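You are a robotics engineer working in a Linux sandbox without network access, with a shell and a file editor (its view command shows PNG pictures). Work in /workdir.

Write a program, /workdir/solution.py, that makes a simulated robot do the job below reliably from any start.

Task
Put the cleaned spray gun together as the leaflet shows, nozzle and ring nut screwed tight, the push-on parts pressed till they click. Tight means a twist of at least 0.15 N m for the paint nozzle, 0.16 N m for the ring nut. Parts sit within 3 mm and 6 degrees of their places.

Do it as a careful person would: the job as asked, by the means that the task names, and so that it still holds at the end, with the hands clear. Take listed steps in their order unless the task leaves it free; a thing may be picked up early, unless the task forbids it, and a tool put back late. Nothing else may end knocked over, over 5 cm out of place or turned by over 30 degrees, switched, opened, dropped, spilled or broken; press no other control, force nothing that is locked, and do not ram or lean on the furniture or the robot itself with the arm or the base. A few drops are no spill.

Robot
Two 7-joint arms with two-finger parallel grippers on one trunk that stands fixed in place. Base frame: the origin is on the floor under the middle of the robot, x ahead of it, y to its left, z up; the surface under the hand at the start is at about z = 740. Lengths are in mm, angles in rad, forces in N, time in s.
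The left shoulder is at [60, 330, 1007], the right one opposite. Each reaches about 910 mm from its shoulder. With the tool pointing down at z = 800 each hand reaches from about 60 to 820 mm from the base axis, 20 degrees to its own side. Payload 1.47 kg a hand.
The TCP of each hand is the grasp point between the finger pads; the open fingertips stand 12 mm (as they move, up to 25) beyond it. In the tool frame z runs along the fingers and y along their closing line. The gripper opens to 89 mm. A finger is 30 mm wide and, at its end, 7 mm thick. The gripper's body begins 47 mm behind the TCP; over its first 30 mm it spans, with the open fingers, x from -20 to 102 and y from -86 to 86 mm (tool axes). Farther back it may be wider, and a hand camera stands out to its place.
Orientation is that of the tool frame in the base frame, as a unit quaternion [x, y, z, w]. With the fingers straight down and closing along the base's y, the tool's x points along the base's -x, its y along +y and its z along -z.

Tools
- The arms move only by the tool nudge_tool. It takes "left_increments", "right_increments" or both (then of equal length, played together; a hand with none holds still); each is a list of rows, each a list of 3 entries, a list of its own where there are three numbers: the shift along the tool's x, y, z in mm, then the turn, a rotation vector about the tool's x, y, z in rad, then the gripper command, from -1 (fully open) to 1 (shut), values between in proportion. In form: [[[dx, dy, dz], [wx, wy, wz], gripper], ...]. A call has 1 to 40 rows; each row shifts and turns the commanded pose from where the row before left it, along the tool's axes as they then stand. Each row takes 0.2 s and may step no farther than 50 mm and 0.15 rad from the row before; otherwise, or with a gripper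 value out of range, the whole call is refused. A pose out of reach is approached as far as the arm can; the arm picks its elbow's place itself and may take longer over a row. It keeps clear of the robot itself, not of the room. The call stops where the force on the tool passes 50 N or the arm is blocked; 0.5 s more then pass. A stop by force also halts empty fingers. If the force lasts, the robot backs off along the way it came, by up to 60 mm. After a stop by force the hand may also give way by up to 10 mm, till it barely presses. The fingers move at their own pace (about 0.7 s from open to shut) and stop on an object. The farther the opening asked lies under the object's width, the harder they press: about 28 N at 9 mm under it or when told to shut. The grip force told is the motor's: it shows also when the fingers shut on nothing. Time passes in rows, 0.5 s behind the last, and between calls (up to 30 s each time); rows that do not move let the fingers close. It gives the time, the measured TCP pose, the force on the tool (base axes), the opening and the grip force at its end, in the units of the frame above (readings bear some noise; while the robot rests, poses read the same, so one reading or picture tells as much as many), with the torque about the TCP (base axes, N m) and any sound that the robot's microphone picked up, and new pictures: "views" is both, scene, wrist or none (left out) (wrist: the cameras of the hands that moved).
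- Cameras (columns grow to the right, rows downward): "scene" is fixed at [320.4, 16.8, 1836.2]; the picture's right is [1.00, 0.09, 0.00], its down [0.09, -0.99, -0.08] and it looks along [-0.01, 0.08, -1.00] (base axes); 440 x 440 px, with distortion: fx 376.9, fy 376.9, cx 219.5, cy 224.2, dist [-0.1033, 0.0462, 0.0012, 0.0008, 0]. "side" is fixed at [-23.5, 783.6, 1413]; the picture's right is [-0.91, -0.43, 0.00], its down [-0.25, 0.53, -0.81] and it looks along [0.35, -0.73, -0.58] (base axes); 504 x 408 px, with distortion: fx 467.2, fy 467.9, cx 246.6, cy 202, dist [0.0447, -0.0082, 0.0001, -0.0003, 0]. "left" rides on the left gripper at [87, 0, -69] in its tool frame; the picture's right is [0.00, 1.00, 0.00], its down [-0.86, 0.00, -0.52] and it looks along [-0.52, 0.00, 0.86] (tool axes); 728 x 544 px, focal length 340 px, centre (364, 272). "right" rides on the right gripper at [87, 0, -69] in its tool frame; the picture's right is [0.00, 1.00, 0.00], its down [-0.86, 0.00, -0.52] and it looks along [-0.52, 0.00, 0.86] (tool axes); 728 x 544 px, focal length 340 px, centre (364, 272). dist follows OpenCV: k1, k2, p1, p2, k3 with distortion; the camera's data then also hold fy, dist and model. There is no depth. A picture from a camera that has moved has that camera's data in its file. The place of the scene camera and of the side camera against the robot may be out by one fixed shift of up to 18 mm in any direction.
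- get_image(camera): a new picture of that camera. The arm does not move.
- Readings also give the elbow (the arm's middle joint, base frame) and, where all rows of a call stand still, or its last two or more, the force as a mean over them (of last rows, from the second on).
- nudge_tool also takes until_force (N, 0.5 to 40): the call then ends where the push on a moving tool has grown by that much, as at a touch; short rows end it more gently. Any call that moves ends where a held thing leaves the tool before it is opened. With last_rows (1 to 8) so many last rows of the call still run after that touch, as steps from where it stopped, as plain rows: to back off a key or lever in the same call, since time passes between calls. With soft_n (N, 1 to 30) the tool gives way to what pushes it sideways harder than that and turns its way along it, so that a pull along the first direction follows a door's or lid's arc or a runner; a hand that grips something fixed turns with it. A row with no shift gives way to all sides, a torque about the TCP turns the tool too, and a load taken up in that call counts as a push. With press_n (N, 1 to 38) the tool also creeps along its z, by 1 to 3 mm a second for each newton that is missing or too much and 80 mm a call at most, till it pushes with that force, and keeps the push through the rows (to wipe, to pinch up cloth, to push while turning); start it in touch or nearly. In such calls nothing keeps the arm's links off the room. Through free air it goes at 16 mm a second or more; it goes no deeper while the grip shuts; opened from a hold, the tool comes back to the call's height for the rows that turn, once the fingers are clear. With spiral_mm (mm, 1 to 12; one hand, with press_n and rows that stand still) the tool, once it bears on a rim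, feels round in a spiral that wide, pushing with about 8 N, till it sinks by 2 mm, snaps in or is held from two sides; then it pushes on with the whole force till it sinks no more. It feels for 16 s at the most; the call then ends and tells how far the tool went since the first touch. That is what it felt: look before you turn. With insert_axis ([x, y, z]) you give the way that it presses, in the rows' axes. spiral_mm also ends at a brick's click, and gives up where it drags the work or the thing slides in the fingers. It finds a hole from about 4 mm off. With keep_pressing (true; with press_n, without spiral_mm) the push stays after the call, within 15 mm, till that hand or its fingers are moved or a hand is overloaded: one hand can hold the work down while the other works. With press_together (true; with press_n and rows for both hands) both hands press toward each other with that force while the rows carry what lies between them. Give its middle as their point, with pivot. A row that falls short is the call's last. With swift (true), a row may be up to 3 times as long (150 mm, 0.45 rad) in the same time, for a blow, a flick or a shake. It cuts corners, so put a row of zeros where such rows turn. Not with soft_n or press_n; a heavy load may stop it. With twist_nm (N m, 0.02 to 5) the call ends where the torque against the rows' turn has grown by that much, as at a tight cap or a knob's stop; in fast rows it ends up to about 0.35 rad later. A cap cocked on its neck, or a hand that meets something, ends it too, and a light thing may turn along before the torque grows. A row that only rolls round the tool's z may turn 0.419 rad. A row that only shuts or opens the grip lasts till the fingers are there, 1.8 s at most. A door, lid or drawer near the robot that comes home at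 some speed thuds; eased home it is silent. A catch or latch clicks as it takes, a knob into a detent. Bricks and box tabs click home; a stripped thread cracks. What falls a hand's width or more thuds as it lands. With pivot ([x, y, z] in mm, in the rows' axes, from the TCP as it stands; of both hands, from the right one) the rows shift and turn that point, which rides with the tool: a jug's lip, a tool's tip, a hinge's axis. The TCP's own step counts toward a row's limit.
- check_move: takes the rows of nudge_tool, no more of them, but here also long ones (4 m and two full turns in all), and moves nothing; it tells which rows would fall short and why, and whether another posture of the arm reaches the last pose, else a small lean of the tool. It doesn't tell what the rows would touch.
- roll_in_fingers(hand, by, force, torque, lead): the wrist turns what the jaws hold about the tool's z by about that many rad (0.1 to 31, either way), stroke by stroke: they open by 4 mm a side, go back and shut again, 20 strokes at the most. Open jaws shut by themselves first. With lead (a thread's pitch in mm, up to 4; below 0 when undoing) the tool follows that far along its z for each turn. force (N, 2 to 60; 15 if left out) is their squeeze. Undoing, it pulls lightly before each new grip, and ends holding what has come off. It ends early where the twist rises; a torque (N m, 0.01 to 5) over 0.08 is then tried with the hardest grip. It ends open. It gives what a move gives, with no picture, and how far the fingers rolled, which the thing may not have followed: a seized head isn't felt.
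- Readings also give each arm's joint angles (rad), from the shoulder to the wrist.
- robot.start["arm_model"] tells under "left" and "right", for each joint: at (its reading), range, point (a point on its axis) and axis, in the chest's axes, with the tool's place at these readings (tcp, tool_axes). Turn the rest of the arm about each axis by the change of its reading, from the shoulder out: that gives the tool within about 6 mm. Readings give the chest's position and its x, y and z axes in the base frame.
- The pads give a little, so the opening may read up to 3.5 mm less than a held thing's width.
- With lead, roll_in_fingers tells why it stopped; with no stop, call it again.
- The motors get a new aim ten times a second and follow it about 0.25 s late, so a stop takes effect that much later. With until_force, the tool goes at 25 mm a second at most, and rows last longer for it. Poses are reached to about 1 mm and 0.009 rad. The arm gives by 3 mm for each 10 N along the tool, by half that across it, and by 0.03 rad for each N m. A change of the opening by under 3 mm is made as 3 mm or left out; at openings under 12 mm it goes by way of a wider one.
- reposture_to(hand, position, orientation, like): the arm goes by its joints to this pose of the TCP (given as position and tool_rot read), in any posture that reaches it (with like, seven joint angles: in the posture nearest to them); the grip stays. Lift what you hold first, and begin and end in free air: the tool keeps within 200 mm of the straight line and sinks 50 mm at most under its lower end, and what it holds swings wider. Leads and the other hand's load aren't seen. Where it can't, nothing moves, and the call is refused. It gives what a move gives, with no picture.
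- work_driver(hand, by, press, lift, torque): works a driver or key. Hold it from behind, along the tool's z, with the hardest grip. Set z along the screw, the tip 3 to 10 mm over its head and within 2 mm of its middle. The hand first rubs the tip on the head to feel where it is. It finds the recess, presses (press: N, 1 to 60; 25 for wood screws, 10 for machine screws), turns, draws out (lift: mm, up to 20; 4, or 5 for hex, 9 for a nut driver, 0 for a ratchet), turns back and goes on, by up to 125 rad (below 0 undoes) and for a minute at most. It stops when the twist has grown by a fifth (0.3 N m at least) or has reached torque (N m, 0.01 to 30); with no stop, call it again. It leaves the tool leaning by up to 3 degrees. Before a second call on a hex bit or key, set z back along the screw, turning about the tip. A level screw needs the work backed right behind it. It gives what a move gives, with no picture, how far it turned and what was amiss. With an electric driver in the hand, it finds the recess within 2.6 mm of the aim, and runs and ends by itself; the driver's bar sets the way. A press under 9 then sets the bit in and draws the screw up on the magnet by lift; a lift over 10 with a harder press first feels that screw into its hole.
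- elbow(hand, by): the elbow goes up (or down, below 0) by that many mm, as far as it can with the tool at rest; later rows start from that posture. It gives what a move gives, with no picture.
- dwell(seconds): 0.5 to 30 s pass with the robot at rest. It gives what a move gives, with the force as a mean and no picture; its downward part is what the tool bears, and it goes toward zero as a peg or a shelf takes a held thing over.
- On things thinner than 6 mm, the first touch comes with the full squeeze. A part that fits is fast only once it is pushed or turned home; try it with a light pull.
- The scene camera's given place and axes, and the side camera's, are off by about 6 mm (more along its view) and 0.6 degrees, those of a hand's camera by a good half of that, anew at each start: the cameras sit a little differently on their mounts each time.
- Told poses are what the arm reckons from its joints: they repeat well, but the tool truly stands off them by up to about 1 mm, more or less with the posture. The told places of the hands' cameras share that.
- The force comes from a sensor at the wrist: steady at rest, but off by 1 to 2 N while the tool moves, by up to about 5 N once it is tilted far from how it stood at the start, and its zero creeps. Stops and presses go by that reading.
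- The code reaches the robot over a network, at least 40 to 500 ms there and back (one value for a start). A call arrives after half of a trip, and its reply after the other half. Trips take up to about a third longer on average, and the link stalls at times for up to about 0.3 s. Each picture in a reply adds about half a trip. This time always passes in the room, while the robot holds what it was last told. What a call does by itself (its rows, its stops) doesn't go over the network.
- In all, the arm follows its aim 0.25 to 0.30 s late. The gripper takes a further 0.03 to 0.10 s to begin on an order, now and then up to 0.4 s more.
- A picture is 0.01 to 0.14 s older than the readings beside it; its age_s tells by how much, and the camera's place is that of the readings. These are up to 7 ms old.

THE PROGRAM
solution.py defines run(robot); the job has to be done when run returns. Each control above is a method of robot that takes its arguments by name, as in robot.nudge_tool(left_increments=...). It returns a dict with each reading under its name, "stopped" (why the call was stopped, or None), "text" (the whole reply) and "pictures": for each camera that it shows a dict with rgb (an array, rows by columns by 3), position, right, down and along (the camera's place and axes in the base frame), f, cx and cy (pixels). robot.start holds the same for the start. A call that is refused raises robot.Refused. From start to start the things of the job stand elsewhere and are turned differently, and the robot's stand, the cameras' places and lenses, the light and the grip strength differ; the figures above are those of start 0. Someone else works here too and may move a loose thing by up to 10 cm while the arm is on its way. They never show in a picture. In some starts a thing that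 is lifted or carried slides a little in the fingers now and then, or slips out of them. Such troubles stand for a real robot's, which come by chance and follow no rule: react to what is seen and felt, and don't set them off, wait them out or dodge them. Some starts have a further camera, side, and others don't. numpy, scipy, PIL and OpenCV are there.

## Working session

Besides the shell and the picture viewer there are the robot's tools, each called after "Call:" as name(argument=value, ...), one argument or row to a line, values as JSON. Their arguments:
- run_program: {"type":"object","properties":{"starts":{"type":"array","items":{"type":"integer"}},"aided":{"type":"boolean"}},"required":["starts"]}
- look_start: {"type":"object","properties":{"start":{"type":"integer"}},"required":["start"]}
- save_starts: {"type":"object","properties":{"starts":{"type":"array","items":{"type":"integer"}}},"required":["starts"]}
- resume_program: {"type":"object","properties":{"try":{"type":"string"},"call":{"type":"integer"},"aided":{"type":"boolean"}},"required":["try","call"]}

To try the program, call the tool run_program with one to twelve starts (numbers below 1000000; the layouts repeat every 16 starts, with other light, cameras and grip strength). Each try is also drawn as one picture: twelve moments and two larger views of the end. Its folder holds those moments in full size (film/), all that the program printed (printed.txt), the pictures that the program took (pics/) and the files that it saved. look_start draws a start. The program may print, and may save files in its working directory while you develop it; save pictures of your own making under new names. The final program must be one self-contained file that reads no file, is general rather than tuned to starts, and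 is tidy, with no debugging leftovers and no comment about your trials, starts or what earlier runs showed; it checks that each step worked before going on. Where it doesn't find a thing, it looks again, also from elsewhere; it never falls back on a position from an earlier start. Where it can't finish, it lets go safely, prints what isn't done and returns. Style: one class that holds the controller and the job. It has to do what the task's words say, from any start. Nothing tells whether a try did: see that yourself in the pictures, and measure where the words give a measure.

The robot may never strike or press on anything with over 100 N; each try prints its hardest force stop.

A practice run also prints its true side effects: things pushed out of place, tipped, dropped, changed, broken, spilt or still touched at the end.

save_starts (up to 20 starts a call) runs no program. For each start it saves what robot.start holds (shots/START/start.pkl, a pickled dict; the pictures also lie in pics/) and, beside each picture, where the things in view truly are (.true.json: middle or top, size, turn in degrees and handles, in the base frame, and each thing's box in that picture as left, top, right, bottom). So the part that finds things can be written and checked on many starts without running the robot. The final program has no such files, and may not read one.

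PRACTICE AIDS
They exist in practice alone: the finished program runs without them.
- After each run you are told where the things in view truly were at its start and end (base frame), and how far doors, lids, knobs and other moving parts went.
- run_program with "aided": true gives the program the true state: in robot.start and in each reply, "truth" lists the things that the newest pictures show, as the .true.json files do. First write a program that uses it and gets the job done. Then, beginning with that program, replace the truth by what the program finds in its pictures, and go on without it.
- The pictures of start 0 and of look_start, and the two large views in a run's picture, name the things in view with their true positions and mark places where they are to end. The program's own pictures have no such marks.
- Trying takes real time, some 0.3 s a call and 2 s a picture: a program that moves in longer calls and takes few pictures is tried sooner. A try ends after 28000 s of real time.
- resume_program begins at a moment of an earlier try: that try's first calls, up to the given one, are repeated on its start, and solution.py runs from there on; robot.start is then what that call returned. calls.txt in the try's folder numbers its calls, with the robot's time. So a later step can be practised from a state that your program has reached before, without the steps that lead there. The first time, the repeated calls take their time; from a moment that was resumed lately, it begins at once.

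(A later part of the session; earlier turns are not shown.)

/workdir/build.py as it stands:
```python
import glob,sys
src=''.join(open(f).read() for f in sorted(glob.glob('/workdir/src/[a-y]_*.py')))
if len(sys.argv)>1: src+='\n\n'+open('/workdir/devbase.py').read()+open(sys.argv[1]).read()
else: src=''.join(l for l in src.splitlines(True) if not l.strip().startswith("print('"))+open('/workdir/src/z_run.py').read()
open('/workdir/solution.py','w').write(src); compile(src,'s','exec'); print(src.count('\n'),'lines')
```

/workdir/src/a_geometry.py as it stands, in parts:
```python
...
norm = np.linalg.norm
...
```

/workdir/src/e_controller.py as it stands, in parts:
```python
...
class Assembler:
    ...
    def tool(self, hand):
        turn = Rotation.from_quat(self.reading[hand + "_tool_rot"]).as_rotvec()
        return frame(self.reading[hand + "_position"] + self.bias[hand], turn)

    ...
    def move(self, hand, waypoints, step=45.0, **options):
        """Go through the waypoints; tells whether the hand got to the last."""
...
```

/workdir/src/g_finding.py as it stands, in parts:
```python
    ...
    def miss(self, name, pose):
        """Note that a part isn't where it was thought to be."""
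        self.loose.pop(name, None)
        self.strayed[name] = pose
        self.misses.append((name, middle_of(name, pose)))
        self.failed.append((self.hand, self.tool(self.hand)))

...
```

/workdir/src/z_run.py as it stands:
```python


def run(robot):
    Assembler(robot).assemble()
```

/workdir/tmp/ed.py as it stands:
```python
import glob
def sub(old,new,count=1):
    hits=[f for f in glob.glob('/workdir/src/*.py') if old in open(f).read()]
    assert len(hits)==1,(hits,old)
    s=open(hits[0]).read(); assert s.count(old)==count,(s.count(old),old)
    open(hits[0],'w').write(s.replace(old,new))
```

```bash
cd /workdir; for r in 079_start104 080_start105; do echo == $r; grep -v "^look\|watch\|track" runs/$r/log.txt | cut -c1-200 | grep -n -B8 -A3 "SETBACK" | head -60; done; cat tmp/full.py; cat chk; cp -r src src_bak10
```

```text
== 079_start104
47-  CMP located cup gasket err [0.2  1.8  0.57] tilt est 88.2 true 90.0
48-grip right 1.2 5.1 26.7 [-0.5 -0.1 -0.1]
49-grip right 0 5.1 26.7 [-0.4  0.  -0.2]
50-  CMP gripped w=5.1 s0=0.42 cup gasket err [0.81 1.78 0.59] tilt est 88.1 true 90.0
51-move right True [ 358.57 -119.42  884.94] [-0.48 -0.7   0.8 ] [-0.4 -0.2 -0.3]   
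52-  CMP held w=5.1 s0=0.42 cup gasket err [-0.02  2.16  0.45] tilt est 88.3 true 90.0
53-   >> nudge_tool stopped in row 9 (right hand): the held thing left the tool; the commanded pose is now the measured one
54-move right False [ 475.38 -141.73  888.96] [-43.03   7.35  -2.45] [-0.2 -0.2 -0.5]  stopped in row 9 (right hand): the held thing left the tool; the commanded pose is now the measured one [-0.545, -0.
55:SETBACK cup gasket the hand was stopped on its way
56-grip right 13.2 12.8 0.0 [-0.5 -0.1 -0.5]
57-move right True [ 432.63 -134.89  916.88] [-0.67  0.35 -0.3 ] [-0.6 -0.2 -0.3]   
58-  SEARCH ['cup gasket']
== 080_start105
86-   candidate valve stem 0.27 [50.53 41.71  6.57] [-0.08  1.   -0.02]
87-  plan valve stem left direct False lean 10 az 2 held [ -4.88 -25.49  21.13] [-0.    1.   -0.03] 5.4s
88-move left True [495.63  74.56 955.83] [-0.4  -0.37  0.05] [-0.4 -0.2  0.2]   
89-grip left 61.0 60.8 0.1 [-0.5 -0.4  0.1]
90-move left True [553.2   75.24 826.51] [0.5  0.53 0.14] [-0.3 -0.3 -0.1]   
91-move left True [547.6   79.52 791.41] [-0.37 -0.11 -0.66] [-0.5 -0.3 -0.2]   
92-   >> nudge_tool stopped in row 7 (left hand): the force on the tool changed by as much as was asked; the commanded pose now lies on the row's line, as far along as the tool got
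93-move left False [542.87  77.48 766.81] [-0.19 -0.07  0.64] [ 0.2 -0.2  0.7] {'until_force': 3} stopped in row 7 (left hand): the force on the tool changed by as much as was asked; the commanded pose n
94:SETBACK valve stem the fingers met something
95-move left True [547.46  81.46 796.81] [ 0.26 -0.12  0.11] [-0.1 -0.1  0.1]   
96-  SEARCH ['valve stem']
97-move left True [445.88 154.45 955.83] [-0.86 -0.41 -0.2 ] [-0.7 -0.1  0. ]   
--
177-move right True [ 235.26   20.29 1070.  ] [0.5  0.3  0.37] [ 0.2  0.3 -0.5]   
178-  plan valve stem left direct True lean 4 az -45 held [-39.53   0.    28.82] [ 0.97 -0.   -0.26] 5.0s
179-move left True [235.25 -57.73 990.55] [-0.06 -0.75  3.08] [-0.9 -0.2 -0.3]   
180-grip left 22.8 22.3 0.0 [-0.7 -0.4 -0.4]
181-move left True [330.81 -72.69 829.28] [ 0.21 -0.01  0.22] [-0.4 -0.2 -0.2]   
182-move left True [330.14 -72.32 793.17] [-0.05 -0.44 -0.49] [-0.6 -0.5 -0.1]   
183-   >> nudge_tool stopped in row 7 (left hand): the force on the tool changed by as much as was asked; the commanded pose now lies on the row's line, as far along as the tool got
184-move left False [328.74 -70.5  767.87] [-0.03  0.33 -0.69] [-0.9 -0.3 -0.1] {'until_force': 3} stopped in row 7 (left hand): the force on the tool changed by as much as was asked; the commanded pose n
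185:SETBACK valve stem the fingers met something
186-move left True [331.8  -73.09 797.3 ] [ 0.73 -0.39  0.32] [-0.8 -0.7  0. ]   
187-  SEARCH ['valve stem']
188-move left True [235.25  21.82 990.55] [ 0.49 -2.1   0.37] [-0.8 -0.2 -0.5]   
class Full(Dev):
    def cmp(s,name,pose,tag):
        t=s.true(name,False)
        if t: print('  CMP',tag,name,'err',middle_of(name,pose)-t['centre'],'tilt est %.1f true %.1f'%(np.degrees(angle_between(pose[:3,2],UP)),t['tilt']))
    def mount(s,name):
        s.now=name.split()[1]; print('=====',name,'t=%.0f real=%.0f'%(s.reading['time'],time.time()-s.t0)); s.checkpoint(s.now)
        super().mount(name)
    def plan_pick(s,name,aside=False):
        t=time.time(); r=super().plan_pick(name,aside)
        if r is None: print("  plan: none %.1fs"%(time.time()-t)); return r
        h,tool,held,direct=r
        print('  plan',name,h,'direct',direct,'lean %.0f az %.0f'%(lean_of(tool),np.degrees(lean_and_azimuth(tool)[1])),'held',held[:3,3],held[:3,2],'%.1fs'%(time.time()-t)); return r
    def close_on(s,h,name,held):
        s.cmp(name,s.loose[name],'located'); super().close_on(h,name,held); s.cmp(name,s.tool(h)@s.hold.pose,'gripped w=%.1f s0=%.2f'%(s.width(h),s.hold.score))
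    def held_in(s,v):
        old=s.hold; p=super().held_in(v)
        if s.hold is not old: print('  SLID',(s.hold.pose-old.pose)[:3,3],'%.1f deg'%np.degrees(angle_between(s.hold.pose[:3,2],old.pose[:3,2])))
        s.cmp(s.hold.name,p,'held w=%.1f s0=%.2f'%(s.width(s.hand),s.hold.score)); return p
    def on_seat(s,name,v):
        t=s.true(name,False)
        if t: print('  TRUE seat miss',np.array(t['centre'])-middle_of(name,s.gun@PARTS[name].seat),'tilt',t['tilt'],'yaw',t['yaw'])
        return super().on_seat(name,v)
    def search(s):
        if s.strayed: print('  SEARCH',list(s.strayed))
        super().search()
    def set_up(s):
        super().set_up(); print('gun',s.gun[:3,3],turn_of(s.gun)*1000,'offset',s.offset['right'],'leaflet',bool(s.leaflet))
def run(robot):
    j=Full(robot)
    try:
        if RESUME:
            j.restore(RESUME[0]); j.reading=dict(robot.start); j.done=list(j.fitted)
            if 'grey' not in pickle.load(open(RESUME[0],'rb')): j.grey={'left':np.float32([160,162,160]),'right':np.float32([155,150,137])}
            for name in PARTS:
                if name not in j.done and name.split()[1] not in RESUME[1:]: j.mount(name); j.done.append(name)
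                elif name not in j.done: break
            j.stand_clear()
        else: j.assemble()
    except Exception: traceback.print_exc(file=sys.stdout)
    print('END t=%.0f real=%.0f'%(j.reading['time'],time.time()-j.t0))
    sys.stdout=j.out
    L=[l.strip()[:90] for l in open('log.txt') if l.startswith(('SETBACK','Stopped','The spray','END','Traceback'))]
    print(' | '.join(dict.fromkeys(L)).replace('SETBACK ','')[-500:])
RESUME=None
#!/usr/bin/env python3
# chk RUN : clicks, torque stops and setbacks for each start of a run
import sys,glob,re
for d in sorted(glob.glob(f'/workdir/runs/{sys.argv[1]}_start*'),key=lambda d:int(d.split('start')[1])):
    t=open(d+'/log.txt').read()
    print(d.split('/')[-1],'snaps',t.count('heard: snap')+t.count('heard: click'),'tight',t.count('rose to the torque'),'thuds',t.count('thud'),'setbacks',t.count('SETBACK'),'slid',t.count('SLID'),re.findall(r'END.*',t))
```

```bash
cd /workdir/tmp && cat > e33.py <<'EOF'
from ed import sub
sub('''        if not self.move(hand, [tool], 4, until_force=3):
            self.miss(name, self.loose[name])
''', '''        if not self.move(hand, [tool], 4, until_force=3) and norm((self.tool(hand) - tool)[:3, 3]) > 1.5:
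            self.miss(name, self.loose[name])
''')
EOF
python3 e33.py; cd ..; python3 build.py tmp/full.py
```

```text
2304 lines
```

Call:
run_program(
  starts=[106,107,108,109,110,111,112,113],
  aided=true,
)

```text
start 106: the program ran to its end; ended at 1100 s after 658 calls; force stops 0; side effects: none; picture: runs/081_start106/film.png
truly, at the start (base frame, mm): valve spring middle [298.0, -62.0, 758.0], turned 77.0 degrees; valve stem middle [426.0, 537.0, 766.0], turned 46.0 degrees; nozzle seal middle [275.0, 390.0, 757.0], turned -90.0 degrees; air baffle middle [222.0, 110.0, 746.0], turned -76.0 degrees; air cap middle [317.0, 494.0, 761.0], turned -125.0 degrees; air filter middle [307.0, 342.0, 767.0], turned 2.0 degrees; paint nozzle middle [350.0, 292.0, 760.0], turned 102.0 degrees; ring nut middle [292.0, 31.0, 754.0], turned 86.0 degrees; filter cover middle [475.0, 288.0, 756.0], turned 96.0 degrees; fan knob middle [493.0, 435.0, 753.0], turned 99.0 degrees; cup gasket middle [473.0, -167.0, 775.0], turned 180.0 degrees; suction tube middle [364.0, -160.0, 763.0], turned 0.0 degrees; tube strainer middle [281.0, -164.0, 764.0], turned 180.0 degrees; flow cup middle [460.0, 610.0, 781.0], turned -90.0 degrees; paint sieve middle [360.0, 610.0, 762.0], turned -90.0 degrees; leaflet middle [671.0, 86.0, 873.0], turned -90.0 degrees
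truly, at the end (base frame, mm): valve spring middle [425.0, 110.0, 863.0], turned 110.0 degrees; valve stem middle [425.0, 110.0, 882.0], turned -45.0 degrees; nozzle seal middle [425.0, 110.0, 867.0], turned -132.0 degrees; air baffle middle [424.0, 110.0, 871.0], turned -46.0 degrees; air cap middle [425.0, 110.0, 898.0], turned 91.0 degrees; air filter middle [426.0, 170.0, 811.0], turned -56.0 degrees; paint nozzle middle [425.0, 110.0, 890.0], turned -3.0 degrees; ring nut middle [425.0, 110.0, 872.0], turned -160.0 degrees; filter cover middle [425.0, 170.0, 827.0], turned 36.0 degrees; fan knob middle [369.0, 110.0, 819.0], turned -5.0 degrees; cup gasket middle [425.0, 35.0, 840.0], turned 180.0 degrees; suction tube middle [425.0, -12.0, 840.0], turned 0.0 degrees; tube strainer middle [425.0, -64.0, 840.0], turned 178.0 degrees; flow cup middle [460.0, 610.0, 781.0], turned -90.0 degrees; paint sieve middle [360.0, 610.0, 762.0], turned -90.0 degrees; bubble level middle [280.0, 610.0, 759.0], turned -90.0 degrees
valve stem something has been moved | ring nut something has been moved | The spray gun is put together. | END t=1100 real=929

start 107: the program ran to its end; ended at 1115 s after 604 calls; force stops 0; side effects: none; picture: runs/081_start107/film.png
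truly, at the start (base frame, mm): valve spring middle [358.0, -42.0, 758.0], turned -110.0 degrees; valve stem middle [319.0, 127.0, 766.0], turned 50.0 degrees; nozzle seal middle [325.0, 390.0, 757.0], turned -90.0 degrees; air baffle middle [314.0, 490.0, 746.0], turned -53.0 degrees; air cap middle [391.0, 68.0, 761.0], turned 166.0 degrees; air filter middle [281.0, 148.0, 761.0], turned -4.0 degrees; paint nozzle middle [289.0, -16.0, 754.0], turned 30.0 degrees; ring nut middle [590.0, 93.0, 754.0], turned -82.0 degrees; filter cover middle [322.0, 76.0, 750.0], turned -165.0 degrees; fan knob middle [690.0, 357.0, 748.0], turned 43.0 degrees; cup gasket middle [523.0, -167.0, 775.0], turned -180.0 degrees; suction tube middle [414.0, -160.0, 763.0], turned 0.0 degrees; tube strainer middle [331.0, -164.0, 764.0], turned 180.0 degrees; paint sieve middle [410.0, 610.0, 762.0], turned -90.0 degrees; bubble level middle [330.0, 610.0, 759.0], turned -90.0 degrees; flow cup middle [510.0, 610.0, 781.0], turned -90.0 degrees
truly, at the end (base frame, mm): valve spring middle [475.0, 110.0, 863.0], turned -98.0 degrees; valve stem middle [476.0, 110.0, 882.0], turned 95.0 degrees; air baffle middle [475.0, 110.0, 871.0], turned -113.0 degrees; air cap middle [475.0, 110.0, 898.0], turned -89.0 degrees; air filter middle [475.0, 170.0, 811.0], turned -15.0 degrees; paint nozzle middle [475.0, 110.0, 890.0], turned 79.0 degrees; ring nut middle [475.0, 110.0, 872.0], turned -73.0 degrees; filter cover middle [475.0, 170.0, 827.0], turned 177.0 degrees; fan knob middle [419.0, 110.0, 819.0], turned 28.0 degrees; cup gasket middle [475.0, 36.0, 840.0], turned -180.0 degrees; suction tube middle [475.0, -12.0, 840.0], turned 0.0 degrees; tube strainer middle [475.0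, -64.0, 840.0], turned 179.0 degrees; paint sieve middle [410.0, 610.0, 762.0], turned -90.0 degrees; bubble level middle [330.0, 610.0, 759.0], turned -90.0 degrees
The spray gun is put together. | END t=1115 real=929

start 108: the program ran to its end; ended at 1037 s after 633 calls; force stops 1, the hardest at 50 N; side effects: none; picture: runs/081_start108/film.png
truly, at the start (base frame, mm): valve spring middle [412.0, -32.0, 758.0], turned 69.0 degrees; valve stem middle [435.0, 62.0, 766.0], turned -165.0 degrees; nozzle seal middle [375.0, 290.0, 757.0], turned -90.0 degrees; air baffle middle [361.0, 43.0, 746.0], turned -71.0 degrees; air cap middle [325.0, 202.0, 764.0], turned -145.0 degrees; air filter middle [598.0, 267.0, 767.0], turned 152.0 degrees; paint nozzle middle [504.0, 226.0, 760.0], turned 10.0 degrees; ring nut middle [439.0, 391.0, 754.0], turned -2.0 degrees; filter cover middle [593.0, 51.0, 750.0], turned -95.0 degrees; fan knob middle [540.0, 335.0, 753.0], turned 152.0 degrees; cup gasket middle [573.0, -267.0, 775.0], turned -180.0 degrees; suction tube middle [464.0, -260.0, 763.0], turned 0.0 degrees; tube strainer middle [381.0, -264.0, 764.0], turned 180.0 degrees; flow cup middle [560.0, 510.0, 781.0], turned -90.0 degrees; paint sieve middle [460.0, 510.0, 762.0], turned -90.0 degrees; bubble level middle [380.0, 510.0, 759.0], turned -90.0 degrees
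truly, at the end (base frame, mm): valve spring middle [525.0, 11.0, 863.0], turned 53.0 degrees; valve stem middle [525.0, 11.0, 882.0], turned -51.0 degrees; nozzle seal middle [525.0, 10.0, 867.0], turned -101.0 degrees; air baffle middle [525.0, 9.0, 871.0], turned -56.0 degrees; air cap middle [525.0, 10.0, 898.0], turned -89.0 degrees; air filter middle [525.0, 70.0, 811.0], turned 104.0 degrees; paint nozzle middle [525.0, 10.0, 890.0], turned 33.0 degrees; ring nut middle [525.0, 10.0, 872.0], turned -38.0 degrees; filter cover middle [525.0, 70.0, 827.0], turned 159.0 degrees; fan knob middle [469.0, 10.0, 819.0], turned 54.0 degrees; cup gasket middle [525.0, -64.0, 840.0], turned -180.0 degrees; suction tube middle [525.0, -112.0, 840.0], turned 1.0 degrees; tube strainer middle [525.0, -164.0, 840.0], turned 178.0 degrees; bubble level middle [380.0, 510.0, 759.0], turned -90.0 degrees; paint sieve middle [460.0, 510.0, 762.0], turned -90.0 degrees; flow cup middle [560.0, 510.0, 781.0], turned -90.0 degrees
nozzle seal it isn't in the fingers | The spray gun is put together. | END t=1037 real=938

start 109: the program ran to its end; ended at 1209 s after 638 calls; force stops 0; side effects: none; picture: runs/081_start109/film.png
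truly, at the start (base frame, mm): valve spring middle [394.0, 66.0, 758.0], turned -105.0 degrees; valve stem middle [462.0, 69.0, 766.0], turned 151.0 degrees; nozzle seal middle [375.0, 290.0, 757.0], turned -90.0 degrees; air baffle middle [573.0, 206.0, 752.0], turned -97.0 degrees; air cap middle [590.0, 320.0, 767.0], turned 75.0 degrees; air filter middle [356.0, 62.0, 761.0], turned 177.0 degrees; paint nozzle middle [602.0, 29.0, 754.0], turned 14.0 degrees; ring nut middle [364.0, 409.0, 754.0], turned -154.0 degrees; filter cover middle [549.0, 407.0, 750.0], turned 77.0 degrees; fan knob middle [772.0, 231.0, 748.0], turned -132.0 degrees; cup gasket middle [573.0, -267.0, 775.0], turned -180.0 degrees; suction tube middle [464.0, -260.0, 763.0], turned 0.0 degrees; tube strainer middle [381.0, -264.0, 764.0], turned 180.0 degrees
truly, at the end (base frame, mm): valve spring middle [525.0, 10.0, 863.0], turned -99.0 degrees; valve stem middle [524.0, 10.0, 882.0], turned 175.0 degrees; nozzle seal middle [525.0, 10.0, 867.0], turned -107.0 degrees; air baffle middle [525.0, 11.0, 871.0], turned -112.0 degrees; air cap middle [526.0, 10.0, 898.0], turned 90.0 degrees; air filter middle [525.0, 70.0, 811.0], turned 165.0 degrees; paint nozzle middle [525.0, 10.0, 890.0], turned 115.0 degrees; ring nut middle [525.0, 10.0, 872.0], turned 169.0 degrees; filter cover middle [525.0, 70.0, 827.0], turned -58.0 degrees; fan knob middle [469.0, 10.0, 819.0], turned -132.0 degrees; cup gasket middle [525.0, -64.0, 840.0], turned -180.0 degrees; suction tube middle [525.0, -112.0, 840.0], turned 0.0 degrees; tube strainer middle [525.0, -164.0, 840.0], turned 178.0 degrees; bubble level middle [380.0, 510.0, 759.0], turned -90.0 degrees; paint sieve middle [460.0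, 510.0, 762.0], turned -90.0 degrees; flow cup middle [560.0, 510.0, 781.0], turned -90.0 degrees
paint nozzle it doesn't go on | The spray gun is put together. | END t=1209 real=993

start 110: the program ran to its end; ended at 1462 s after 803 calls; force stops 0; side effects: none; picture: runs/081_start110/film.png
truly, at the start (base frame, mm): valve spring middle [282.0, 26.0, 758.0], turned -120.0 degrees; valve stem middle [430.0, 430.0, 766.0], turned -133.0 degrees; nozzle seal middle [325.0, 340.0, 757.0], turned -90.0 degrees; air baffle middle [325.0, 171.0, 751.0], turned -90.0 degrees; air cap middle [474.0, 252.0, 767.0], turned 39.0 degrees; air filter middle [409.0, 110.0, 761.0], turned 37.0 degrees; paint nozzle middle [556.0, -24.0, 754.0], turned -107.0 degrees; ring nut middle [390.0, -72.0, 754.0], turned -81.0 degrees; filter cover middle [511.0, 406.0, 750.0], turned 107.0 degrees; fan knob middle [699.0, 367.0, 748.0], turned -89.0 degrees; cup gasket middle [523.0, -217.0, 775.0], turned 180.0 degrees; suction tube middle [414.0, -210.0, 763.0], turned 0.0 degrees; tube strainer middle [331.0, -214.0, 764.0], turned 180.0 degrees; leaflet middle [744.0, 37.0, 873.0], turned -94.0 degrees
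truly, at the end (base frame, mm): valve stem middle [476.0, 60.0, 882.0], turned -164.0 degrees; nozzle seal middle [475.0, 60.0, 867.0], turned -126.0 degrees; air baffle middle [476.0, 60.0, 871.0], turned -71.0 degrees; air cap middle [475.0, 60.0, 898.0], turned 90.0 degrees; air filter middle [474.0, 120.0, 811.0], turned -55.0 degrees; paint nozzle middle [475.0, 60.0, 890.0], turned -32.0 degrees; ring nut middle [475.0, 60.0, 872.0], turned -28.0 degrees; filter cover middle [475.0, 120.0, 827.0], turned 86.0 degrees; fan knob middle [419.0, 60.0, 819.0], turned -118.0 degrees; cup gasket middle [475.0, -15.0, 840.0], turned 0.0 degrees; suction tube middle [475.0, -62.0, 840.0], turned 1.0 degrees; tube strainer middle [475.0, -114.0, 840.0], turned 179.0 degrees; bubble level middle [330.0, 560.0, 759.0], turned -90.0 degrees; paint sieve middle [410.0, 560.0, 762.0], turned -90.0 degrees; flow cup middle [510.0, 560.0, 781.0], turned -90.0 degrees; stopwatch middle [330.0, 705.0, 749.0], turned -102.0 degrees
nozzle seal something has been moved | air baffle something has been moved | cup gasket the hand was stopped on its way | cup gasket it doesn't go on | cup gasket it isn't in the fingers | cup gasket something has been moved | cup gasket it doesn't click | The spray gun is put together. | END t=1462 real=1129

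start 111: the program ran to its end; ended at 1074 s after 591 calls; force stops 0; side effects: none; picture: runs/081_start111/film.png
truly, at the start (base frame, mm): valve spring middle [639.0, 154.0, 758.0], turned 144.0 degrees; valve stem middle [443.0, 259.0, 772.0], turned -7.0 degrees; nozzle seal middle [375.0, 390.0, 757.0], turned -90.0 degrees; air baffle middle [607.0, 290.0, 752.0], turned -87.0 degrees; air cap middle [340.0, 133.0, 761.0], turned 147.0 degrees; air filter middle [418.0, 312.0, 767.0], turned 172.0 degrees; paint nozzle middle [536.0, 366.0, 760.0], turned 129.0 degrees; ring nut middle [430.0, 24.0, 754.0], turned 120.0 degrees; filter cover middle [476.0, 497.0, 750.0], turned 6.0 degrees; fan knob middle [605.0, -42.0, 748.0], turned -40.0 degrees; cup gasket middle [573.0, -167.0, 775.0], turned -180.0 degrees; suction tube middle [464.0, -160.0, 763.0], turned 0.0 degrees; tube strainer middle [381.0, -164.0, 764.0], turned 180.0 degrees
truly, at the end (base frame, mm): valve spring middle [525.0, 110.0, 863.0], turned 125.0 degrees; valve stem middle [525.0, 110.0, 882.0], turned -21.0 degrees; nozzle seal middle [525.0, 109.0, 867.0], turned -130.0 degrees; air baffle middle [526.0, 109.0, 871.0], turned -133.0 degrees; air cap middle [525.0, 110.0, 898.0], turned 92.0 degrees; air filter middle [525.0, 170.0, 811.0], turned 125.0 degrees; paint nozzle middle [525.0, 110.0, 890.0], turned -4.0 degrees; ring nut middle [525.0, 110.0, 872.0], turned -131.0 degrees; filter cover middle [525.0, 170.0, 827.0], turned -68.0 degrees; fan knob middle [469.0, 110.0, 819.0], turned -40.0 degrees; cup gasket middle [525.0, 36.0, 840.0], turned -180.0 degrees; suction tube middle [525.0, -12.0, 840.0], turned 0.0 degrees; tube strainer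 middle [525.0, -64.0, 840.0], turned 179.0 degrees; bubble level middle [380.0, 610.0, 759.0], turned -90.0 degrees; paint sieve middle [460.0, 610.0, 762.0], turned -90.0 degrees; flow cup middle [560.0, 610.0, 781.0], turned -90.0 degrees
The spray gun is put together. | END t=1074 real=912

start 112: the program ran to its end; ended at 1696 s after 951 calls; force stops 0; side effects: none; picture: runs/081_start112/film.png
truly, at the start (base frame, mm): valve spring middle [444.0, 301.0, 764.0], turned 54.0 degrees; valve stem middle [375.0, 466.0, 766.0], turned -78.0 degrees; nozzle seal middle [275.0, 340.0, 757.0], turned -90.0 degrees; air baffle middle [651.0, 242.0, 746.0], turned 82.0 degrees; air cap middle [312.0, 114.0, 761.0], turned 6.0 degrees; air filter middle [223.0, 259.0, 761.0], turned 179.0 degrees; paint nozzle middle [212.0, 66.0, 754.0], turned -100.0 degrees; ring nut middle [474.0, 201.0, 760.0], turned -40.0 degrees; filter cover middle [351.0, 188.0, 756.0], turned 57.0 degrees; fan knob middle [498.0, 116.0, 748.0], turned 22.0 degrees; cup gasket middle [473.0, -217.0, 775.0], turned -180.0 degrees; suction tube middle [364.0, -210.0, 763.0], turned 0.0 degrees; tube strainer middle [281.0, -214.0, 764.0], turned 180.0 degrees; flow cup middle [460.0, 560.0, 781.0], turned -90.0 degrees; paint sieve middle [360.0, 560.0, 762.0], turned -90.0 degrees; bubble level middle [280.0, 560.0, 759.0], turned -90.0 degrees
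truly, at the end (base frame, mm): valve spring middle [425.0, 60.0, 863.0], turned 31.0 degrees; valve stem middle [426.0, 60.0, 882.0], turned -152.0 degrees; nozzle seal middle [425.0, 60.0, 867.0], turned -110.0 degrees; air baffle middle [425.0, 60.0, 871.0], turned -23.0 degrees; air cap middle [425.0, 60.0, 898.0], turned 94.0 degrees; air filter middle [425.0, 120.0, 811.0], turned 177.0 degrees; paint nozzle middle [425.0, 60.0, 890.0], turned -155.0 degrees; ring nut middle [425.0, 60.0, 872.0], turned -76.0 degrees; filter cover middle [425.0, 120.0, 827.0], turned 13.0 degrees; fan knob middle [369.0, 60.0, 819.0], turned 22.0 degrees; cup gasket middle [425.0, -14.0, 840.0], turned 0.0 degrees; suction tube middle [425.0, -62.0, 840.0], turned 0.0 degrees; tube strainer middle [425.0, -114.0, 840.0], turned 178.0 degrees; flow cup middle [460.0, 560.0, 781.0], turned -90.0 degrees; paint sieve middle [360.0, 560.0, 762.0], turned -90.0 degrees; bubble level middle [280.0, 560.0, 759.0], turned -90.0 degrees
nozzle seal it doesn't sit in its place | air baffle the hand was stopped on its way | cup gasket it doesn't go on | cup gasket the hand was stopped on its way | cup gasket it can't be lifted | cup gasket it doesn't sit in its place | cup gasket something has been moved | The spray gun is put together. | END t=1696 real=1280

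start 113: the program ran to its end; ended at 1057 s after 640 calls; force stops 0; side effects: none; picture: runs/081_start113/film.png
truly, at the start (base frame, mm): valve spring middle [595.0, 234.0, 764.0], turned -30.0 degrees; valve stem middle [660.0, 14.0, 766.0], turned 148.0 degrees; nozzle seal middle [375.0, 290.0, 757.0], turned -90.0 degrees; air baffle middle [445.0, -49.0, 746.0], turned 46.0 degrees; air cap middle [361.0, 407.0, 761.0], turned -173.0 degrees; air filter middle [548.0, 212.0, 767.0], turned 101.0 degrees; paint nozzle middle [567.0, -153.0, 751.0], turned 104.0 degrees; ring nut middle [411.0, -143.0, 754.0], turned -165.0 degrees; filter cover middle [427.0, 59.0, 750.0], turned 19.0 degrees; fan knob middle [310.0, 213.0, 748.0], turned 143.0 degrees; cup gasket middle [573.0, -267.0, 775.0], turned -180.0 degrees; suction tube middle [464.0, -260.0, 763.0], turned 0.0 degrees; tube strainer middle [381.0, -264.0, 764.0], turned 180.0 degrees; leaflet middle [795.0, -83.0, 873.0], turned -87.0 degrees
truly, at the end (base frame, mm): valve stem middle [526.0, 10.0, 882.0], turned 156.0 degrees; nozzle seal middle [526.0, 10.0, 867.0], turned -125.0 degrees; air baffle middle [526.0, 10.0, 871.0], turned -179.0 degrees; air cap middle [526.0, 10.0, 898.0], turned 91.0 degrees; air filter middle [526.0, 70.0, 811.0], turned 74.0 degrees; paint nozzle middle [525.0, 10.0, 890.0], turned 13.0 degrees; ring nut middle [525.0, 10.0, 872.0], turned -143.0 degrees; filter cover middle [525.0, 70.0, 827.0], turned 18.0 degrees; fan knob middle [469.0, 10.0, 819.0], turned 144.0 degrees; cup gasket middle [525.0, -64.0, 840.0], turned -180.0 degrees; suction tube middle [525.0, -112.0, 840.0], turned 0.0 degrees; tube strainer middle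 [525.0, -164.0, 840.0], turned 178.0 degrees; bubble level middle [380.0, 510.0, 759.0], turned -90.0 degrees; paint sieve middle [460.0, 510.0, 762.0], turned -90.0 degrees; flow cup middle [560.0, 510.0, 781.0], turned -90.0 degrees; stopwatch middle [380.0, 655.0, 749.0], turned -102.0 degrees
The spray gun is put together. | END t=1057 real=953
```

```bash
cd /workdir; ./chk 081; cat s; grep -n "50 N\|passed\|force on the tool pass" runs/081_start108/log.txt | cut -c1-300; grep -v "^look\|watch\|track" runs/081_start108/log.txt | cut -c1-230 | sed -n '/===== nozzle seal/,/===== paint/p' | head -90
```

```text
081_start106 snaps 5 tight 2 thuds 0 setbacks 2 slid 3 ['END t=1100 real=929']
081_start107 snaps 5 tight 2 thuds 0 setbacks 0 slid 8 ['END t=1115 real=929']
081_start108 snaps 5 tight 2 thuds 0 setbacks 1 slid 6 ['END t=1037 real=938']
081_start109 snaps 5 tight 2 thuds 0 setbacks 1 slid 7 ['END t=1209 real=993']
081_start110 snaps 5 tight 2 thuds 0 setbacks 7 slid 15 ['END t=1462 real=1129']
081_start111 snaps 5 tight 2 thuds 0 setbacks 0 slid 4 ['END t=1074 real=912']
081_start112 snaps 5 tight 2 thuds 1 setbacks 8 slid 14 ['END t=1696 real=1280']
081_start113 snaps 5 tight 2 thuds 0 setbacks 0 slid 4 ['END t=1057 real=953']
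#!/bin/bash
# s RUN START part [n]: short story of a part
awk -v p="$3" '/^=====/{on=($0 ~ p)} on' runs/$1_start$2/log.txt | awk '/^look/{n=substr($3,4,index($3,"_")-4)} /candidate|perch/{split($0,a," "); if (a[4]>0.45 && $0!=last) print n, $0; last=$0; next} /watch/{if ($NF<0.26) print n,$0; next} /SETBACK|plan|pressing|TRUTH|drag |short|CMP loc|FLIP|inserted|pushed/{print n, $0}' | sed -e 's/  */ /g' -e 's/candidate [a-z]* [a-z]*/c/' -e "s/ [a-z]* $3//" -e 's/ held .*//' | cut -c1-100 | head -${4:-30}
628:   >> nudge_tool the left tool went since the first touch: [-1.8, 1.9, -3.2] | stopped in row 2 (left hand): the force on the tool passed its limit at 50 N (the readings are from after the stop); the commanded pose is now the measured one
===== nozzle seal t=376 real=539
CHECKPOINT seal 250 378.2
move left True [321.18 290.61 963.54] [ 0.28 -0.    0.14] [-0.6 -0.4 -0.1]   
grip left 39 38.4 0.1 [-0.5 -0.3  0. ]
move left True [376.34 290.61 836.5 ] [-0.19  1.22  0.04] [-0.6 -0.3  0.1]   
move left True [375.72 290.72 801.54] [-0.27 -1.01  0.15] [-0.5 -0.2  0.2]   
move left True [375.89 290.72 776.51] [ 0.72  0.15 -0.63] [-0.4 -0.4  0.2] {'until_force': 3}  
grip left 31.0 31.5 2.4 [-0.4 -0.4 -0.1]
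grip left 37 37.2 0.1 [-0.4 -0.3 -0.1]
grip left 31.2 31.5 0.0 [-0.4 -0.4  0. ]
grip left 37 37.5 0.0 [-0.4 -0.3  0. ]
grip left 30.9 31.5 0.1 [-0.4 -0.4  0. ]
grip left 37 37.5 0.0 [-0.4 -0.3 -0.1]
grip left 30.6 31.5 2.2 [-0.5 -0.4 -0.1]
grip left 37 37.2 0.1 [-0.5 -0.4  0.1]
grip left 30.9 31.5 0.6 [-0.4 -0.3  0. ]
move left True [375.89 290.72 782.51] [ 0.72  0.35 -0.33] [-0.4 -0.4 -0.1]   
move left True [440.89 290.72 770.65] [0.62 0.75 0.13] [-0.2 -0.5  0.2]   
grip left 39 39.6 0.0 [-0.3 -0.5  0.2]
move left True [440.89 290.72 815.65] [0.02 1.25 0.03] [-0.7 -0.3 -0.1]   
  SEARCH ['nozzle seal']
move left True [346.75 371.47 958.28] [-0.35  1.   -0.8 ] [-0.5 -0.2  0. ]   
grip left 88.8 88.8 0.1 [-0.6 -0.3  0. ]
move left True [482.81 291.47 955.83] [ 0.27 -0.42  0.09] [-0.5 -0.1  0. ]   
move left True [346.75 211.47 958.28] [-0.43  1.47 -0.57] [-0.6 -0.3  0. ]   
   candidate nozzle seal 1.06 [-85.5  281.81   7.7 ] [ 0. -0.  1.]
   candidate nozzle seal 0.00 [-150.92  279.5    16.88] [0. 0. 1.]
move left True [402.24 292.01 955.83] [-0.39  0.09 -0.67] [-0.6 -0.5  0.1]   
grip left 41 41.1 0.2 [-0.6 -0.4  0.1]
move left True [440.94 292.01 828.94] [ 1.08 -0.84  0.79] [-0.2 -0.4 -0.1]   
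move left True [440.73 291.7  793.96] [ 0.5  -0.11  0.27] [-0.6 -0.5  0.1]   
move left True [440.58 291.65 773.  ] [-0.2   0.04 -0.02] [-0.5 -0.3  0.2] {'until_force': 3}  
   >> nudge_tool stopped in row 8 (left hand): the force on the tool changed by as much as was asked; the commanded pose now lies on the row's line, as far along as the tool got
move left False [440.58 291.65 766.  ] [-0.5   0.84  3.18] [-0.4 -0.4  0.4] {'until_force': 2} stopped in row 8 (left hand): the force on the tool changed by as much as was asked; the commanded pose now lies on the row's line, as 
move left True [440.49 292.45 770.89] [ 0.2  -0.1  -0.33] [-0.6 -0.2  0.1]   
grip left 14.0 14.4 0.7 [-2.5 -1.   8.6]
move left True [440.49 292.45 780.89] [-0.5  -0.6  -0.03] [-0.4 -0.4 -0.1]   
SETBACK nozzle seal it isn't in the fingers
move left True [440.09 291.62 810.69] [0.35 0.34 0.2 ] [-0.3 -0.5  0. ]   
  SEARCH ['nozzle seal']
move left True [344.25 371.99 958.75] [ 0.29  0.07 -0.65] [-0.6 -0.4 -0.1]   
grip left 88.8 88.8 0.2 [-0.6 -0.2 -0.1]
move left True [481.34 291.99 955.83] [ 0.1  -1.01  0.15] [-0.5 -0.4  0. ]   
move left True [344.25 211.99 958.75] [-0.13  0.33 -0.13] [-0.5 -0.3  0. ]   
   candidate nozzle seal 0.90 [-85.34 282.57   9.59] [-0.07  0.04  1.  ]
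   candidate nozzle seal 0.00 [-150.92  279.5    16.88] [0. 0. 1.]
move left True [402.4  292.77 955.83] [ 0.07  0.54 -0.26] [-0.6 -0.4  0.2]   
grip left 41 41.1 0.0 [-0.5 -0.4  0.1]
move left True [441.1  292.77 828.94] [ 0.53 -0.16  0.99] [-0.1 -0.5  0.3]   
move left True [444.   290.75 791.89] [ 0.92  0.09 -0.81] [-0.1 -0.3  0. ]   
move left True [440.88 292.81 771.09] [-0.95  0.07  0.45] [-0.3 -0.4  0.1] {'until_force': 3}  
   >> nudge_tool stopped in row 6 (left hand): the force on the tool changed by as much as was asked; the commanded pose now lies on the row's line, as far along as the tool got
move left False [440.88 292.81 764.09] [-0.55  0.07  4.95] [-0.1 -0.4  0.3] {'until_force': 2} stopped in row 6 (left hand): the force on the tool changed by as much as was asked; the commanded pose now lies on the row's line, as 
move left True [440.63 292.66 770.72] [-0.1  -0.1  -0.23] [-0.3 -0.5  0.2]   
grip left 14.0 15.9 6.8 [-0.3 -0.3  0.1]
move left True [440.63 292.66 780.72] [0.2  0.   0.07] [-0.3 -0.5 -0.1]   
move left True [527.46  11.27 944.99] [ 0.07 -0.31 -0.61] [-0.6 -0.6  0. ]   
move left True [527.46  11.27 929.99] [-0.03 -0.71 -0.91] [-0.4 -0.4  0.1]   
grip left 40 40.5 0.0 [-0.3 -0.4  0.2]
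move left True [527.46  11.27 974.99] [ 0.17 -0.41 -0.31] [-0.3 -0.5 -0.3]   
move left True [526.44  10.2  934.93] [-0.41 -0.04 -1.05] [-0.5 -0.3 -0.1]   
grip left 88.8 88.8 0.0 [-0.4 -0.4  0.2]
  TRUE seat miss [-2.44 -0.2   6.95] tilt 23 yaw -101.0
  seat nozzle seal score 0.30 height 8.1 tilt 1.7 [-0.49 -0.62] yaw -0.1
move left True [526.86  10.34 954.17] [0.45 0.08 0.  ] [-0.2 -0.6 -0.1]   
grip left 88.8 88.8 0.0 [-0.2 -0.4 -0.1]
move left True [526.86  10.34 954.17] [0.76 0.51 0.39] [-0.4 -0.4  0.1]   
grip left 88.8 88.8 0.0 [-0.4 -0.4  0.2]
  TRUE seat miss [-2.44 -0.2   6.95] tilt 23 yaw -101.0
  seat nozzle seal score 0.60 height 5.7 tilt 22.7 [-0.23 -0.08] yaw 0.4
  plan nozzle seal left direct True lean 8 az 21 held [11.52  0.   22.53] [-0.26 -0.   -0.97] 9.0s
grip left 41 40.8 0.1 [-0.4 -0.5  0.1]
move left True [510.72   4.16 910.49] [-0.46 -0.53 -0.57] [-0.3 -0.5  0.1]   
move left True [513.19   5.11 890.66] [ 0.47 -0.28 -0.24] [-0.3 -0.6  0.2] {'until_force': 3}  
  CMP located nozzle seal err [ 1.96  0.   -1.42] tilt est 22.6 true 23.0
grip left 26.5 31.5 18.8 [-0.4 -0.5  0.2]
  CMP gripped w=31.5 s0=0.53 nozzle seal err [ 1.25  0.3  -1.47] tilt est 22.7 true 22.0
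move left True [513.12   5.13 900.91] [ 0.1  -0.1   0.17] [-0.3 -0.6  0.1]   
  SLID [-0.04  0.06  1.21] 3.0 deg
  CMP held w=31.5 s0=0.53 nozzle seal err [ 0.67  0.3  -3.19] tilt est 25.6 true 22.0
  CMP held w=31.5 s0=0.53 nozzle seal err [ 1.52  0.44 -2.67] tilt est 25.6 true 22.0
move left True [523.83   9.12 903.77] [-1.46  0.   -0.22] [-0.3 -0.7  0.2]   
   >> nudge_tool stopped in row 11 (left hand): the force on the tool changed by as much as was asked; the commanded pose now lies on the row's line, as far along as the tool got
move left False [523.83   9.11 890.97] [-0.55  0.01  5.57] [-0.1 -0.6  0.2] {'until_force': 3} stopped in row 11 (left hand): the force on the tool changed by as much as was asked; the commanded pose now lies on the row's line, as
  CMP held w=31.5 s0=0.53 nozzle seal err [ 0.14  0.22 -2.95] tilt est 0.2 true 4.0
   >> nudge_tool the left tool went since the first touch: [-1.8, 0.4, -0.3] | stopped in row 2 (left hand): it sank and bears again, or is held from two sides; the commanded pose is now the measured one
  CMP held w=31.5 s0=0.53 nozzle seal err [ 0.16 -0.18 -2.78] tilt est 2.5 true 1.0
   inserted to 2.5 of 7 [-0.6 -1.   0.7]
grip left 40.5 40.5 0.1 [-0.3 -0.5  0.2]
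move left True [532.66  13.25 935.44] [ 0.26  0.43 -0.06] [-0.3 -0.7  0.2]   
```

```bash
cd /workdir; sed -n '605,650p' runs/081_start108/log.txt | cut -c1-260; grep -n "=====" runs/081_start108/log.txt
```

```text
  CMP located paint nozzle err [ 1.31 -1.16 -0.17] tilt est 90.5 true 90.0
grip left 26.4 30.0 16.6 [-0.3 -0.6  0.1]
grip left 0 30.0 27.5 [-0.4 -0.6  0.1]
look left my/118_close_on_nozzle bias [ 1.08  0.38 -0.27]
  CMP gripped w=30.0 s0=0.39 paint nozzle err [ 1.2  -1.1  -0.18] tilt est 90.4 true 90.0
move left True [506.22 215.85 842.83] [-0.34 -0.88  0.7 ] [-0.3 -0.7 -0.7]   
look left my/119_take_nozzle bias [ 0.87  0.38 -0.4 ]
   track stayed 0.45 score 0.46
  CMP held w=30.0 s0=0.39 paint nozzle err [ 1.71 -0.84 -0.4 ] tilt est 90.3 true 90.0
move left True [510.95  18.92 940.26] [ 0.02  0.56 -1.36] [-0.6 -0.3 -0.7]   
look left my/120_line_up_nozzle bias [ 1.68 -0.34  0.  ]
   track stayed 0.51 score 0.53
  CMP held w=30.0 s0=0.39 paint nozzle err [1.25 0.98 2.26] tilt est 0.2 true 1.0
move left True [511.48  19.05 928.38] [ 0.81 -0.19  0.52] [-0.5 -0.4 -0.6]   
look left my/121_line_up_nozzle bias [ 1.34 -0.35  0.13]
   track stayed 0.49 score 0.51
  CMP held w=30.0 s0=0.39 paint nozzle err [1.42 1.12 2.08] tilt est 0.4 true 0.0
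move left True [511.3   19.06 928.38] [-0.95 -0.52  0.25] [-0.6 -0.3 -0.8]   
   >> nudge_tool stopped in row 40 (left hand): the force on the tool changed by as much as was asked; the commanded pose now lies on the row's line, as far along as the tool got
move left False [511.29  18.97 885.22] [ 0.75 -1.02  7.91] [-0.8 -0.2  0.4] {'until_force': 7} stopped in row 40 (left hand): the force on the tool changed by as much as was asked; the commanded pose now lies on the row's line, as far along as the tool got [-1
look left my/122_insert_nozzle bias [1.5  0.07 0.31]
   track stayed 0.47 score 0.50
  CMP held w=30.0 s0=0.39 paint nozzle err [0.66 1.61 2.31] tilt est 0.0 true 1.0
   >> nudge_tool the left tool went since the first touch: [-1.8, 1.9, -3.2] | stopped in row 2 (left hand): the force on the tool passed its limit at 50 N (the readings are from after the stop); the commanded pose is now the measured one
look left my/123_insert_nozzle bias [ 1.81 -0.25  0.04]
   track stayed 0.43 score 0.49
  SLID [-0.23  0.04  0.31] 1.2 deg
  CMP held w=29.1 s0=0.39 paint nozzle err [1.72 1.29 1.72] tilt est 1.0 true 0.0
   inserted to 5.3 of 5.8 [-3.  -0.3 -1.1]
grip left 38.4 38.7 0.1 [-0.7 -0.6  0. ]
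move left True [472.94  42.04 901.41] [ 1.87 -0.58  0.83] [-0.7 -0.5  0.3]   
look left my/124_check_seat_nozzle bias [ 1.51 -0.2   0.18]
  TRUE seat miss [-1.44 -0.2   3.73] tilt 0 yaw 47.0
  seat paint nozzle score 0.55 height 3.7 tilt 2.2 [-0.63  1.01] yaw -0.0
move left True [ 474.51   41.5  1070.  ] [-0.1  -0.5  -0.62] [ 0.1 -0.1 -0.2]   
grip left 43.4 43.5 0.1 [-0.6 -0.9  0.3]
move left True [526.44  10.2  943.3 ] [-1.53  0.69 -3.03] [-0.7 -0.7  0.3]   
look left my/125_screw_nozzle bias [ 1.33  0.13 -0.02]
move left True [526.6   10.35 898.22] [ 0.02  0.48 -0.34] [-0.5 -0.6  0.7]   
   >> roll_in_fingers fingers rolled: 13.998 | strokes: 6
   >> roll_in_fingers fingers rolled: 4.555 | strokes: 4 | stopped: the twist at the wrist rose to the torque asked for
look left my/126_screw_nozzle bias [1.4  0.16 0.07]
move left True [525.37  10.56 942.67] [-0.77  0.   -0.2 ] [-0.7 -0.6 -0.3]   
look left my/127_check_seat_nozzle bias [1.63 0.23 0.1 ]
  TRUE seat miss [-1.44 -0.2   0.73] tilt 0 yaw 33.0
  seat paint nozzle score 0.52 height 0.5 tilt 0.9 [-0.05 -0.  ] yaw -0.0
111:===== fan knob t=113 real=391
173:===== air filter t=194 real=430
217:===== filter cover t=226 real=452
280:===== valve spring t=284 real=486
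330:===== valve stem t=322 real=508
390:===== nozzle seal t=376 real=539
590:===== paint nozzle t=545 real=652
651:===== air baffle t=684 real=728
703:===== air cap t=728 real=755
747:===== ring nut t=766 real=783
802:===== cup gasket t=895 real=848
863:===== suction tube t=949 real=880
919:===== tube strainer t=990 real=908
```

```bash
cd /workdir; grep -v "watch\|track" runs/081_start109/log.txt | cut -c1-230 | sed -n '/===== paint/,/===== air baf/p' | grep -v "^look" | sed -n '8,60p'
```

```text
move left True [618.97  47.85 833.25] [ 0.03 -0.26 -0.29] [0.4 0.1 0.4]   
move left True [611.61  42.1  799.85] [-0.81 -0.03  0.39] [ 0.  -0.2 -0.3]   
move left True [605.46  41.77 775.82] [ 0.85  0.37 -0.6 ] [ 0.7  0.  -0.4] {'until_force': 3}  
  CMP located paint nozzle err [ 1.5  -1.54  0.86] tilt est 92.0 true 90.0
grip left 26.4 28.8 16.6 [0.7 0.1 0. ]
grip left 0 28.8 27.1 [ 0.5  0.2 -0.2]
  CMP gripped w=28.8 s0=0.44 paint nozzle err [ 0.8  -2.39  0.77] tilt est 91.9 true 90.0
move left True [619.01  45.95 840.76] [-0.94  0.51  0.39] [ 0.5 -0.1 -0.9]   
  CMP held w=28.8 s0=0.44 paint nozzle err [ 1.31 -1.86  0.14] tilt est 91.8 true 90.0
move left True [385.35 -37.26 801.12] [ 2.54 -0.62 -0.02] [ 0.4  0.2 -1.1]   
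  CMP held w=28.8 s0=0.44 paint nozzle err [ 0.91 -2.18  1.3 ] tilt est 89.7 true 88.0
   >> nudge_tool stopped in row 18 (left hand): the force on the tool changed by as much as was asked; the commanded pose now lies on the row's line, as far along as the tool got
move left False [387.69 -37.85 761.15] [-0.5  0.  16.2] [0.2 0.3 0. ] {'until_force': 3} stopped in row 18 (left hand): the force on the tool changed by as much as was asked; the commanded pose now lies on the row's line, as far a
grip left 38.4 38.1 0.0 [0.2 0.1 0. ]
move left True [387.19 -37.98 822.35] [-0.6   0.23 -0.4 ] [ 0.1  0.1 -0.1]   
  SEARCH ['paint nozzle']
move left True [258.56  27.87 981.7 ] [-0.57  0.48 -0.35] [ 0.2  0.2 -0.2]   
grip left 88.8 88.8 0.1 [ 0.2  0.  -0.1]
move left True [428.72 -52.13 955.83] [-0.03  0.3  -0.77] [ 0.1  0.3 -0.3]   
move left True [ 429.08  -51.71 1070.  ] [-0.1  -0.6   0.38] [ 0.   0.5 -0.1]   
move right True [ 258.56 -132.13  981.7 ] [ 0.32 -0.73  0.08] [-0.3  0.4  0.2]   
   candidate paint nozzle 0.61 [-132.73  -65.84   14.9 ] [ 0.06 -1.   -0.  ]
   candidate paint nozzle 0.88 [-133.72  -65.75   11.8 ] [-0.01 -0.95 -0.32]
  plan paint nozzle right direct True lean 34 az -91 held [-10.76   0.    21.51] [ 0.97 -0.   -0.26] 2.4s
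move right True [346.88 -56.9  958.26] [-0.63 -0.52  0.41] [0.4 0.8 0.9]   
grip right 39.4 39.7 0.1 [0.2 0.6 0.8]
move right True [391.05 -91.01 820.55] [ 0.7   0.87 -0.19] [0.1 0.3 0.3]   
move right True [391.04 -72.68 790.78] [ 0.26 -0.63  0.17] [0.3 0.4 0.4]   
move right True [391.25 -58.57 770.12] [-0.38 -0.07  0.33] [-0.1  0.4  0.4] {'until_force': 3}  
  CMP located paint nozzle err [ 0.28 -2.38  0.45] tilt est 109.6 true 109.0
grip right 26.4 30.1 17.0 [-0.1  0.5  0. ]
grip right 0 30.1 27.2 [0.  0.5 0.2]
  CMP gripped w=30.1 s0=0.40 paint nozzle err [ 0.14 -1.56  0.31] tilt est 109.4 true 108.0
move right True [390.53 -89.2  828.33] [0.08 0.66 0.31] [-0.2  0.6 -0.7]   
  CMP held w=30.1 s0=0.40 paint nozzle err [ 0.84 -1.98 -0.75] tilt est 109.3 true 108.0
move right True [509.28  -0.45 940.94] [ 0.94 -0.99 -0.27] [ 3.8 -0.9  2.1]   
  CMP held w=30.1 s0=0.40 paint nozzle err [-0.3  -0.7   1.06] tilt est 0.2 true 1.0
move right True [509.09  -0.37 928.93] [-1.02  0.37 -0.02] [ 3.1 -0.7  1.5]   
  CMP held w=30.1 s0=0.40 paint nozzle err [ 0.16 -1.43  0.93] tilt est 0.2 true 1.0
move right True [509.51   0.13 928.95] [0.63 0.25 0.58] [ 3.4 -0.8  0.8]   
move right False [509.5    0.12 885.33] [ 1.04  1.16 16.9 ] [ 3.8 -0.6  1. ] {'until_force': 7}  [-0.948, -1.211, 1.737, 2.407, 3.06, 0.649, -1.831]
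  CMP held w=30.1 s0=0.40 paint nozzle err [ 0.31 -0.55  0.5 ] tilt est 0.2 true 1.0
  CMP held w=30.1 s0=0.40 paint nozzle err [ 0.24 -0.77  1.01] tilt est 0.2 true 1.0
   inserted to 15.8 of 5.8 [ 3.9 -0.8  1.2]
move right True [510.22   0.96 936.91] [-0.31 -0.81  0.7 ] [ 4.  -0.3  1.3]   
SETBACK paint nozzle it doesn't go on
  CMP held w=30.1 s0=0.40 paint nozzle err [-0.06 -0.53  0.62] tilt est 0.2 true 1.0
unreachable right [([509.0, -0.0, 941.0], np.float64(29.0)), ([509.0, -0.0, 888.0], np.float64(29.0)), ([459.0, -29.0, 904.0], np.float64(29.0))]
move right True [512.23  -4.28 940.94] [ 0.28  0.17 -1.02] [ 3.3 -0.5  1.2]   
  CMP held w=30.1 s0=0.40 paint nozzle err [ 0.17 -0.66  0.67] tilt est 0.2 true 1.0
move right True [511.71  -4.14 928.93] [-0.38 -0.29 -0.22] [ 3.3 -0.6  0.8]   
  CMP held w=30.1 s0=0.40 paint nozzle err [ 0.   -1.36  0.78] tilt est 0.3 true 1.0
move right True [512.12  -3.99 928.94] [0.5  0.51 0.78] [ 3.4 -0.7  1.2]   
```

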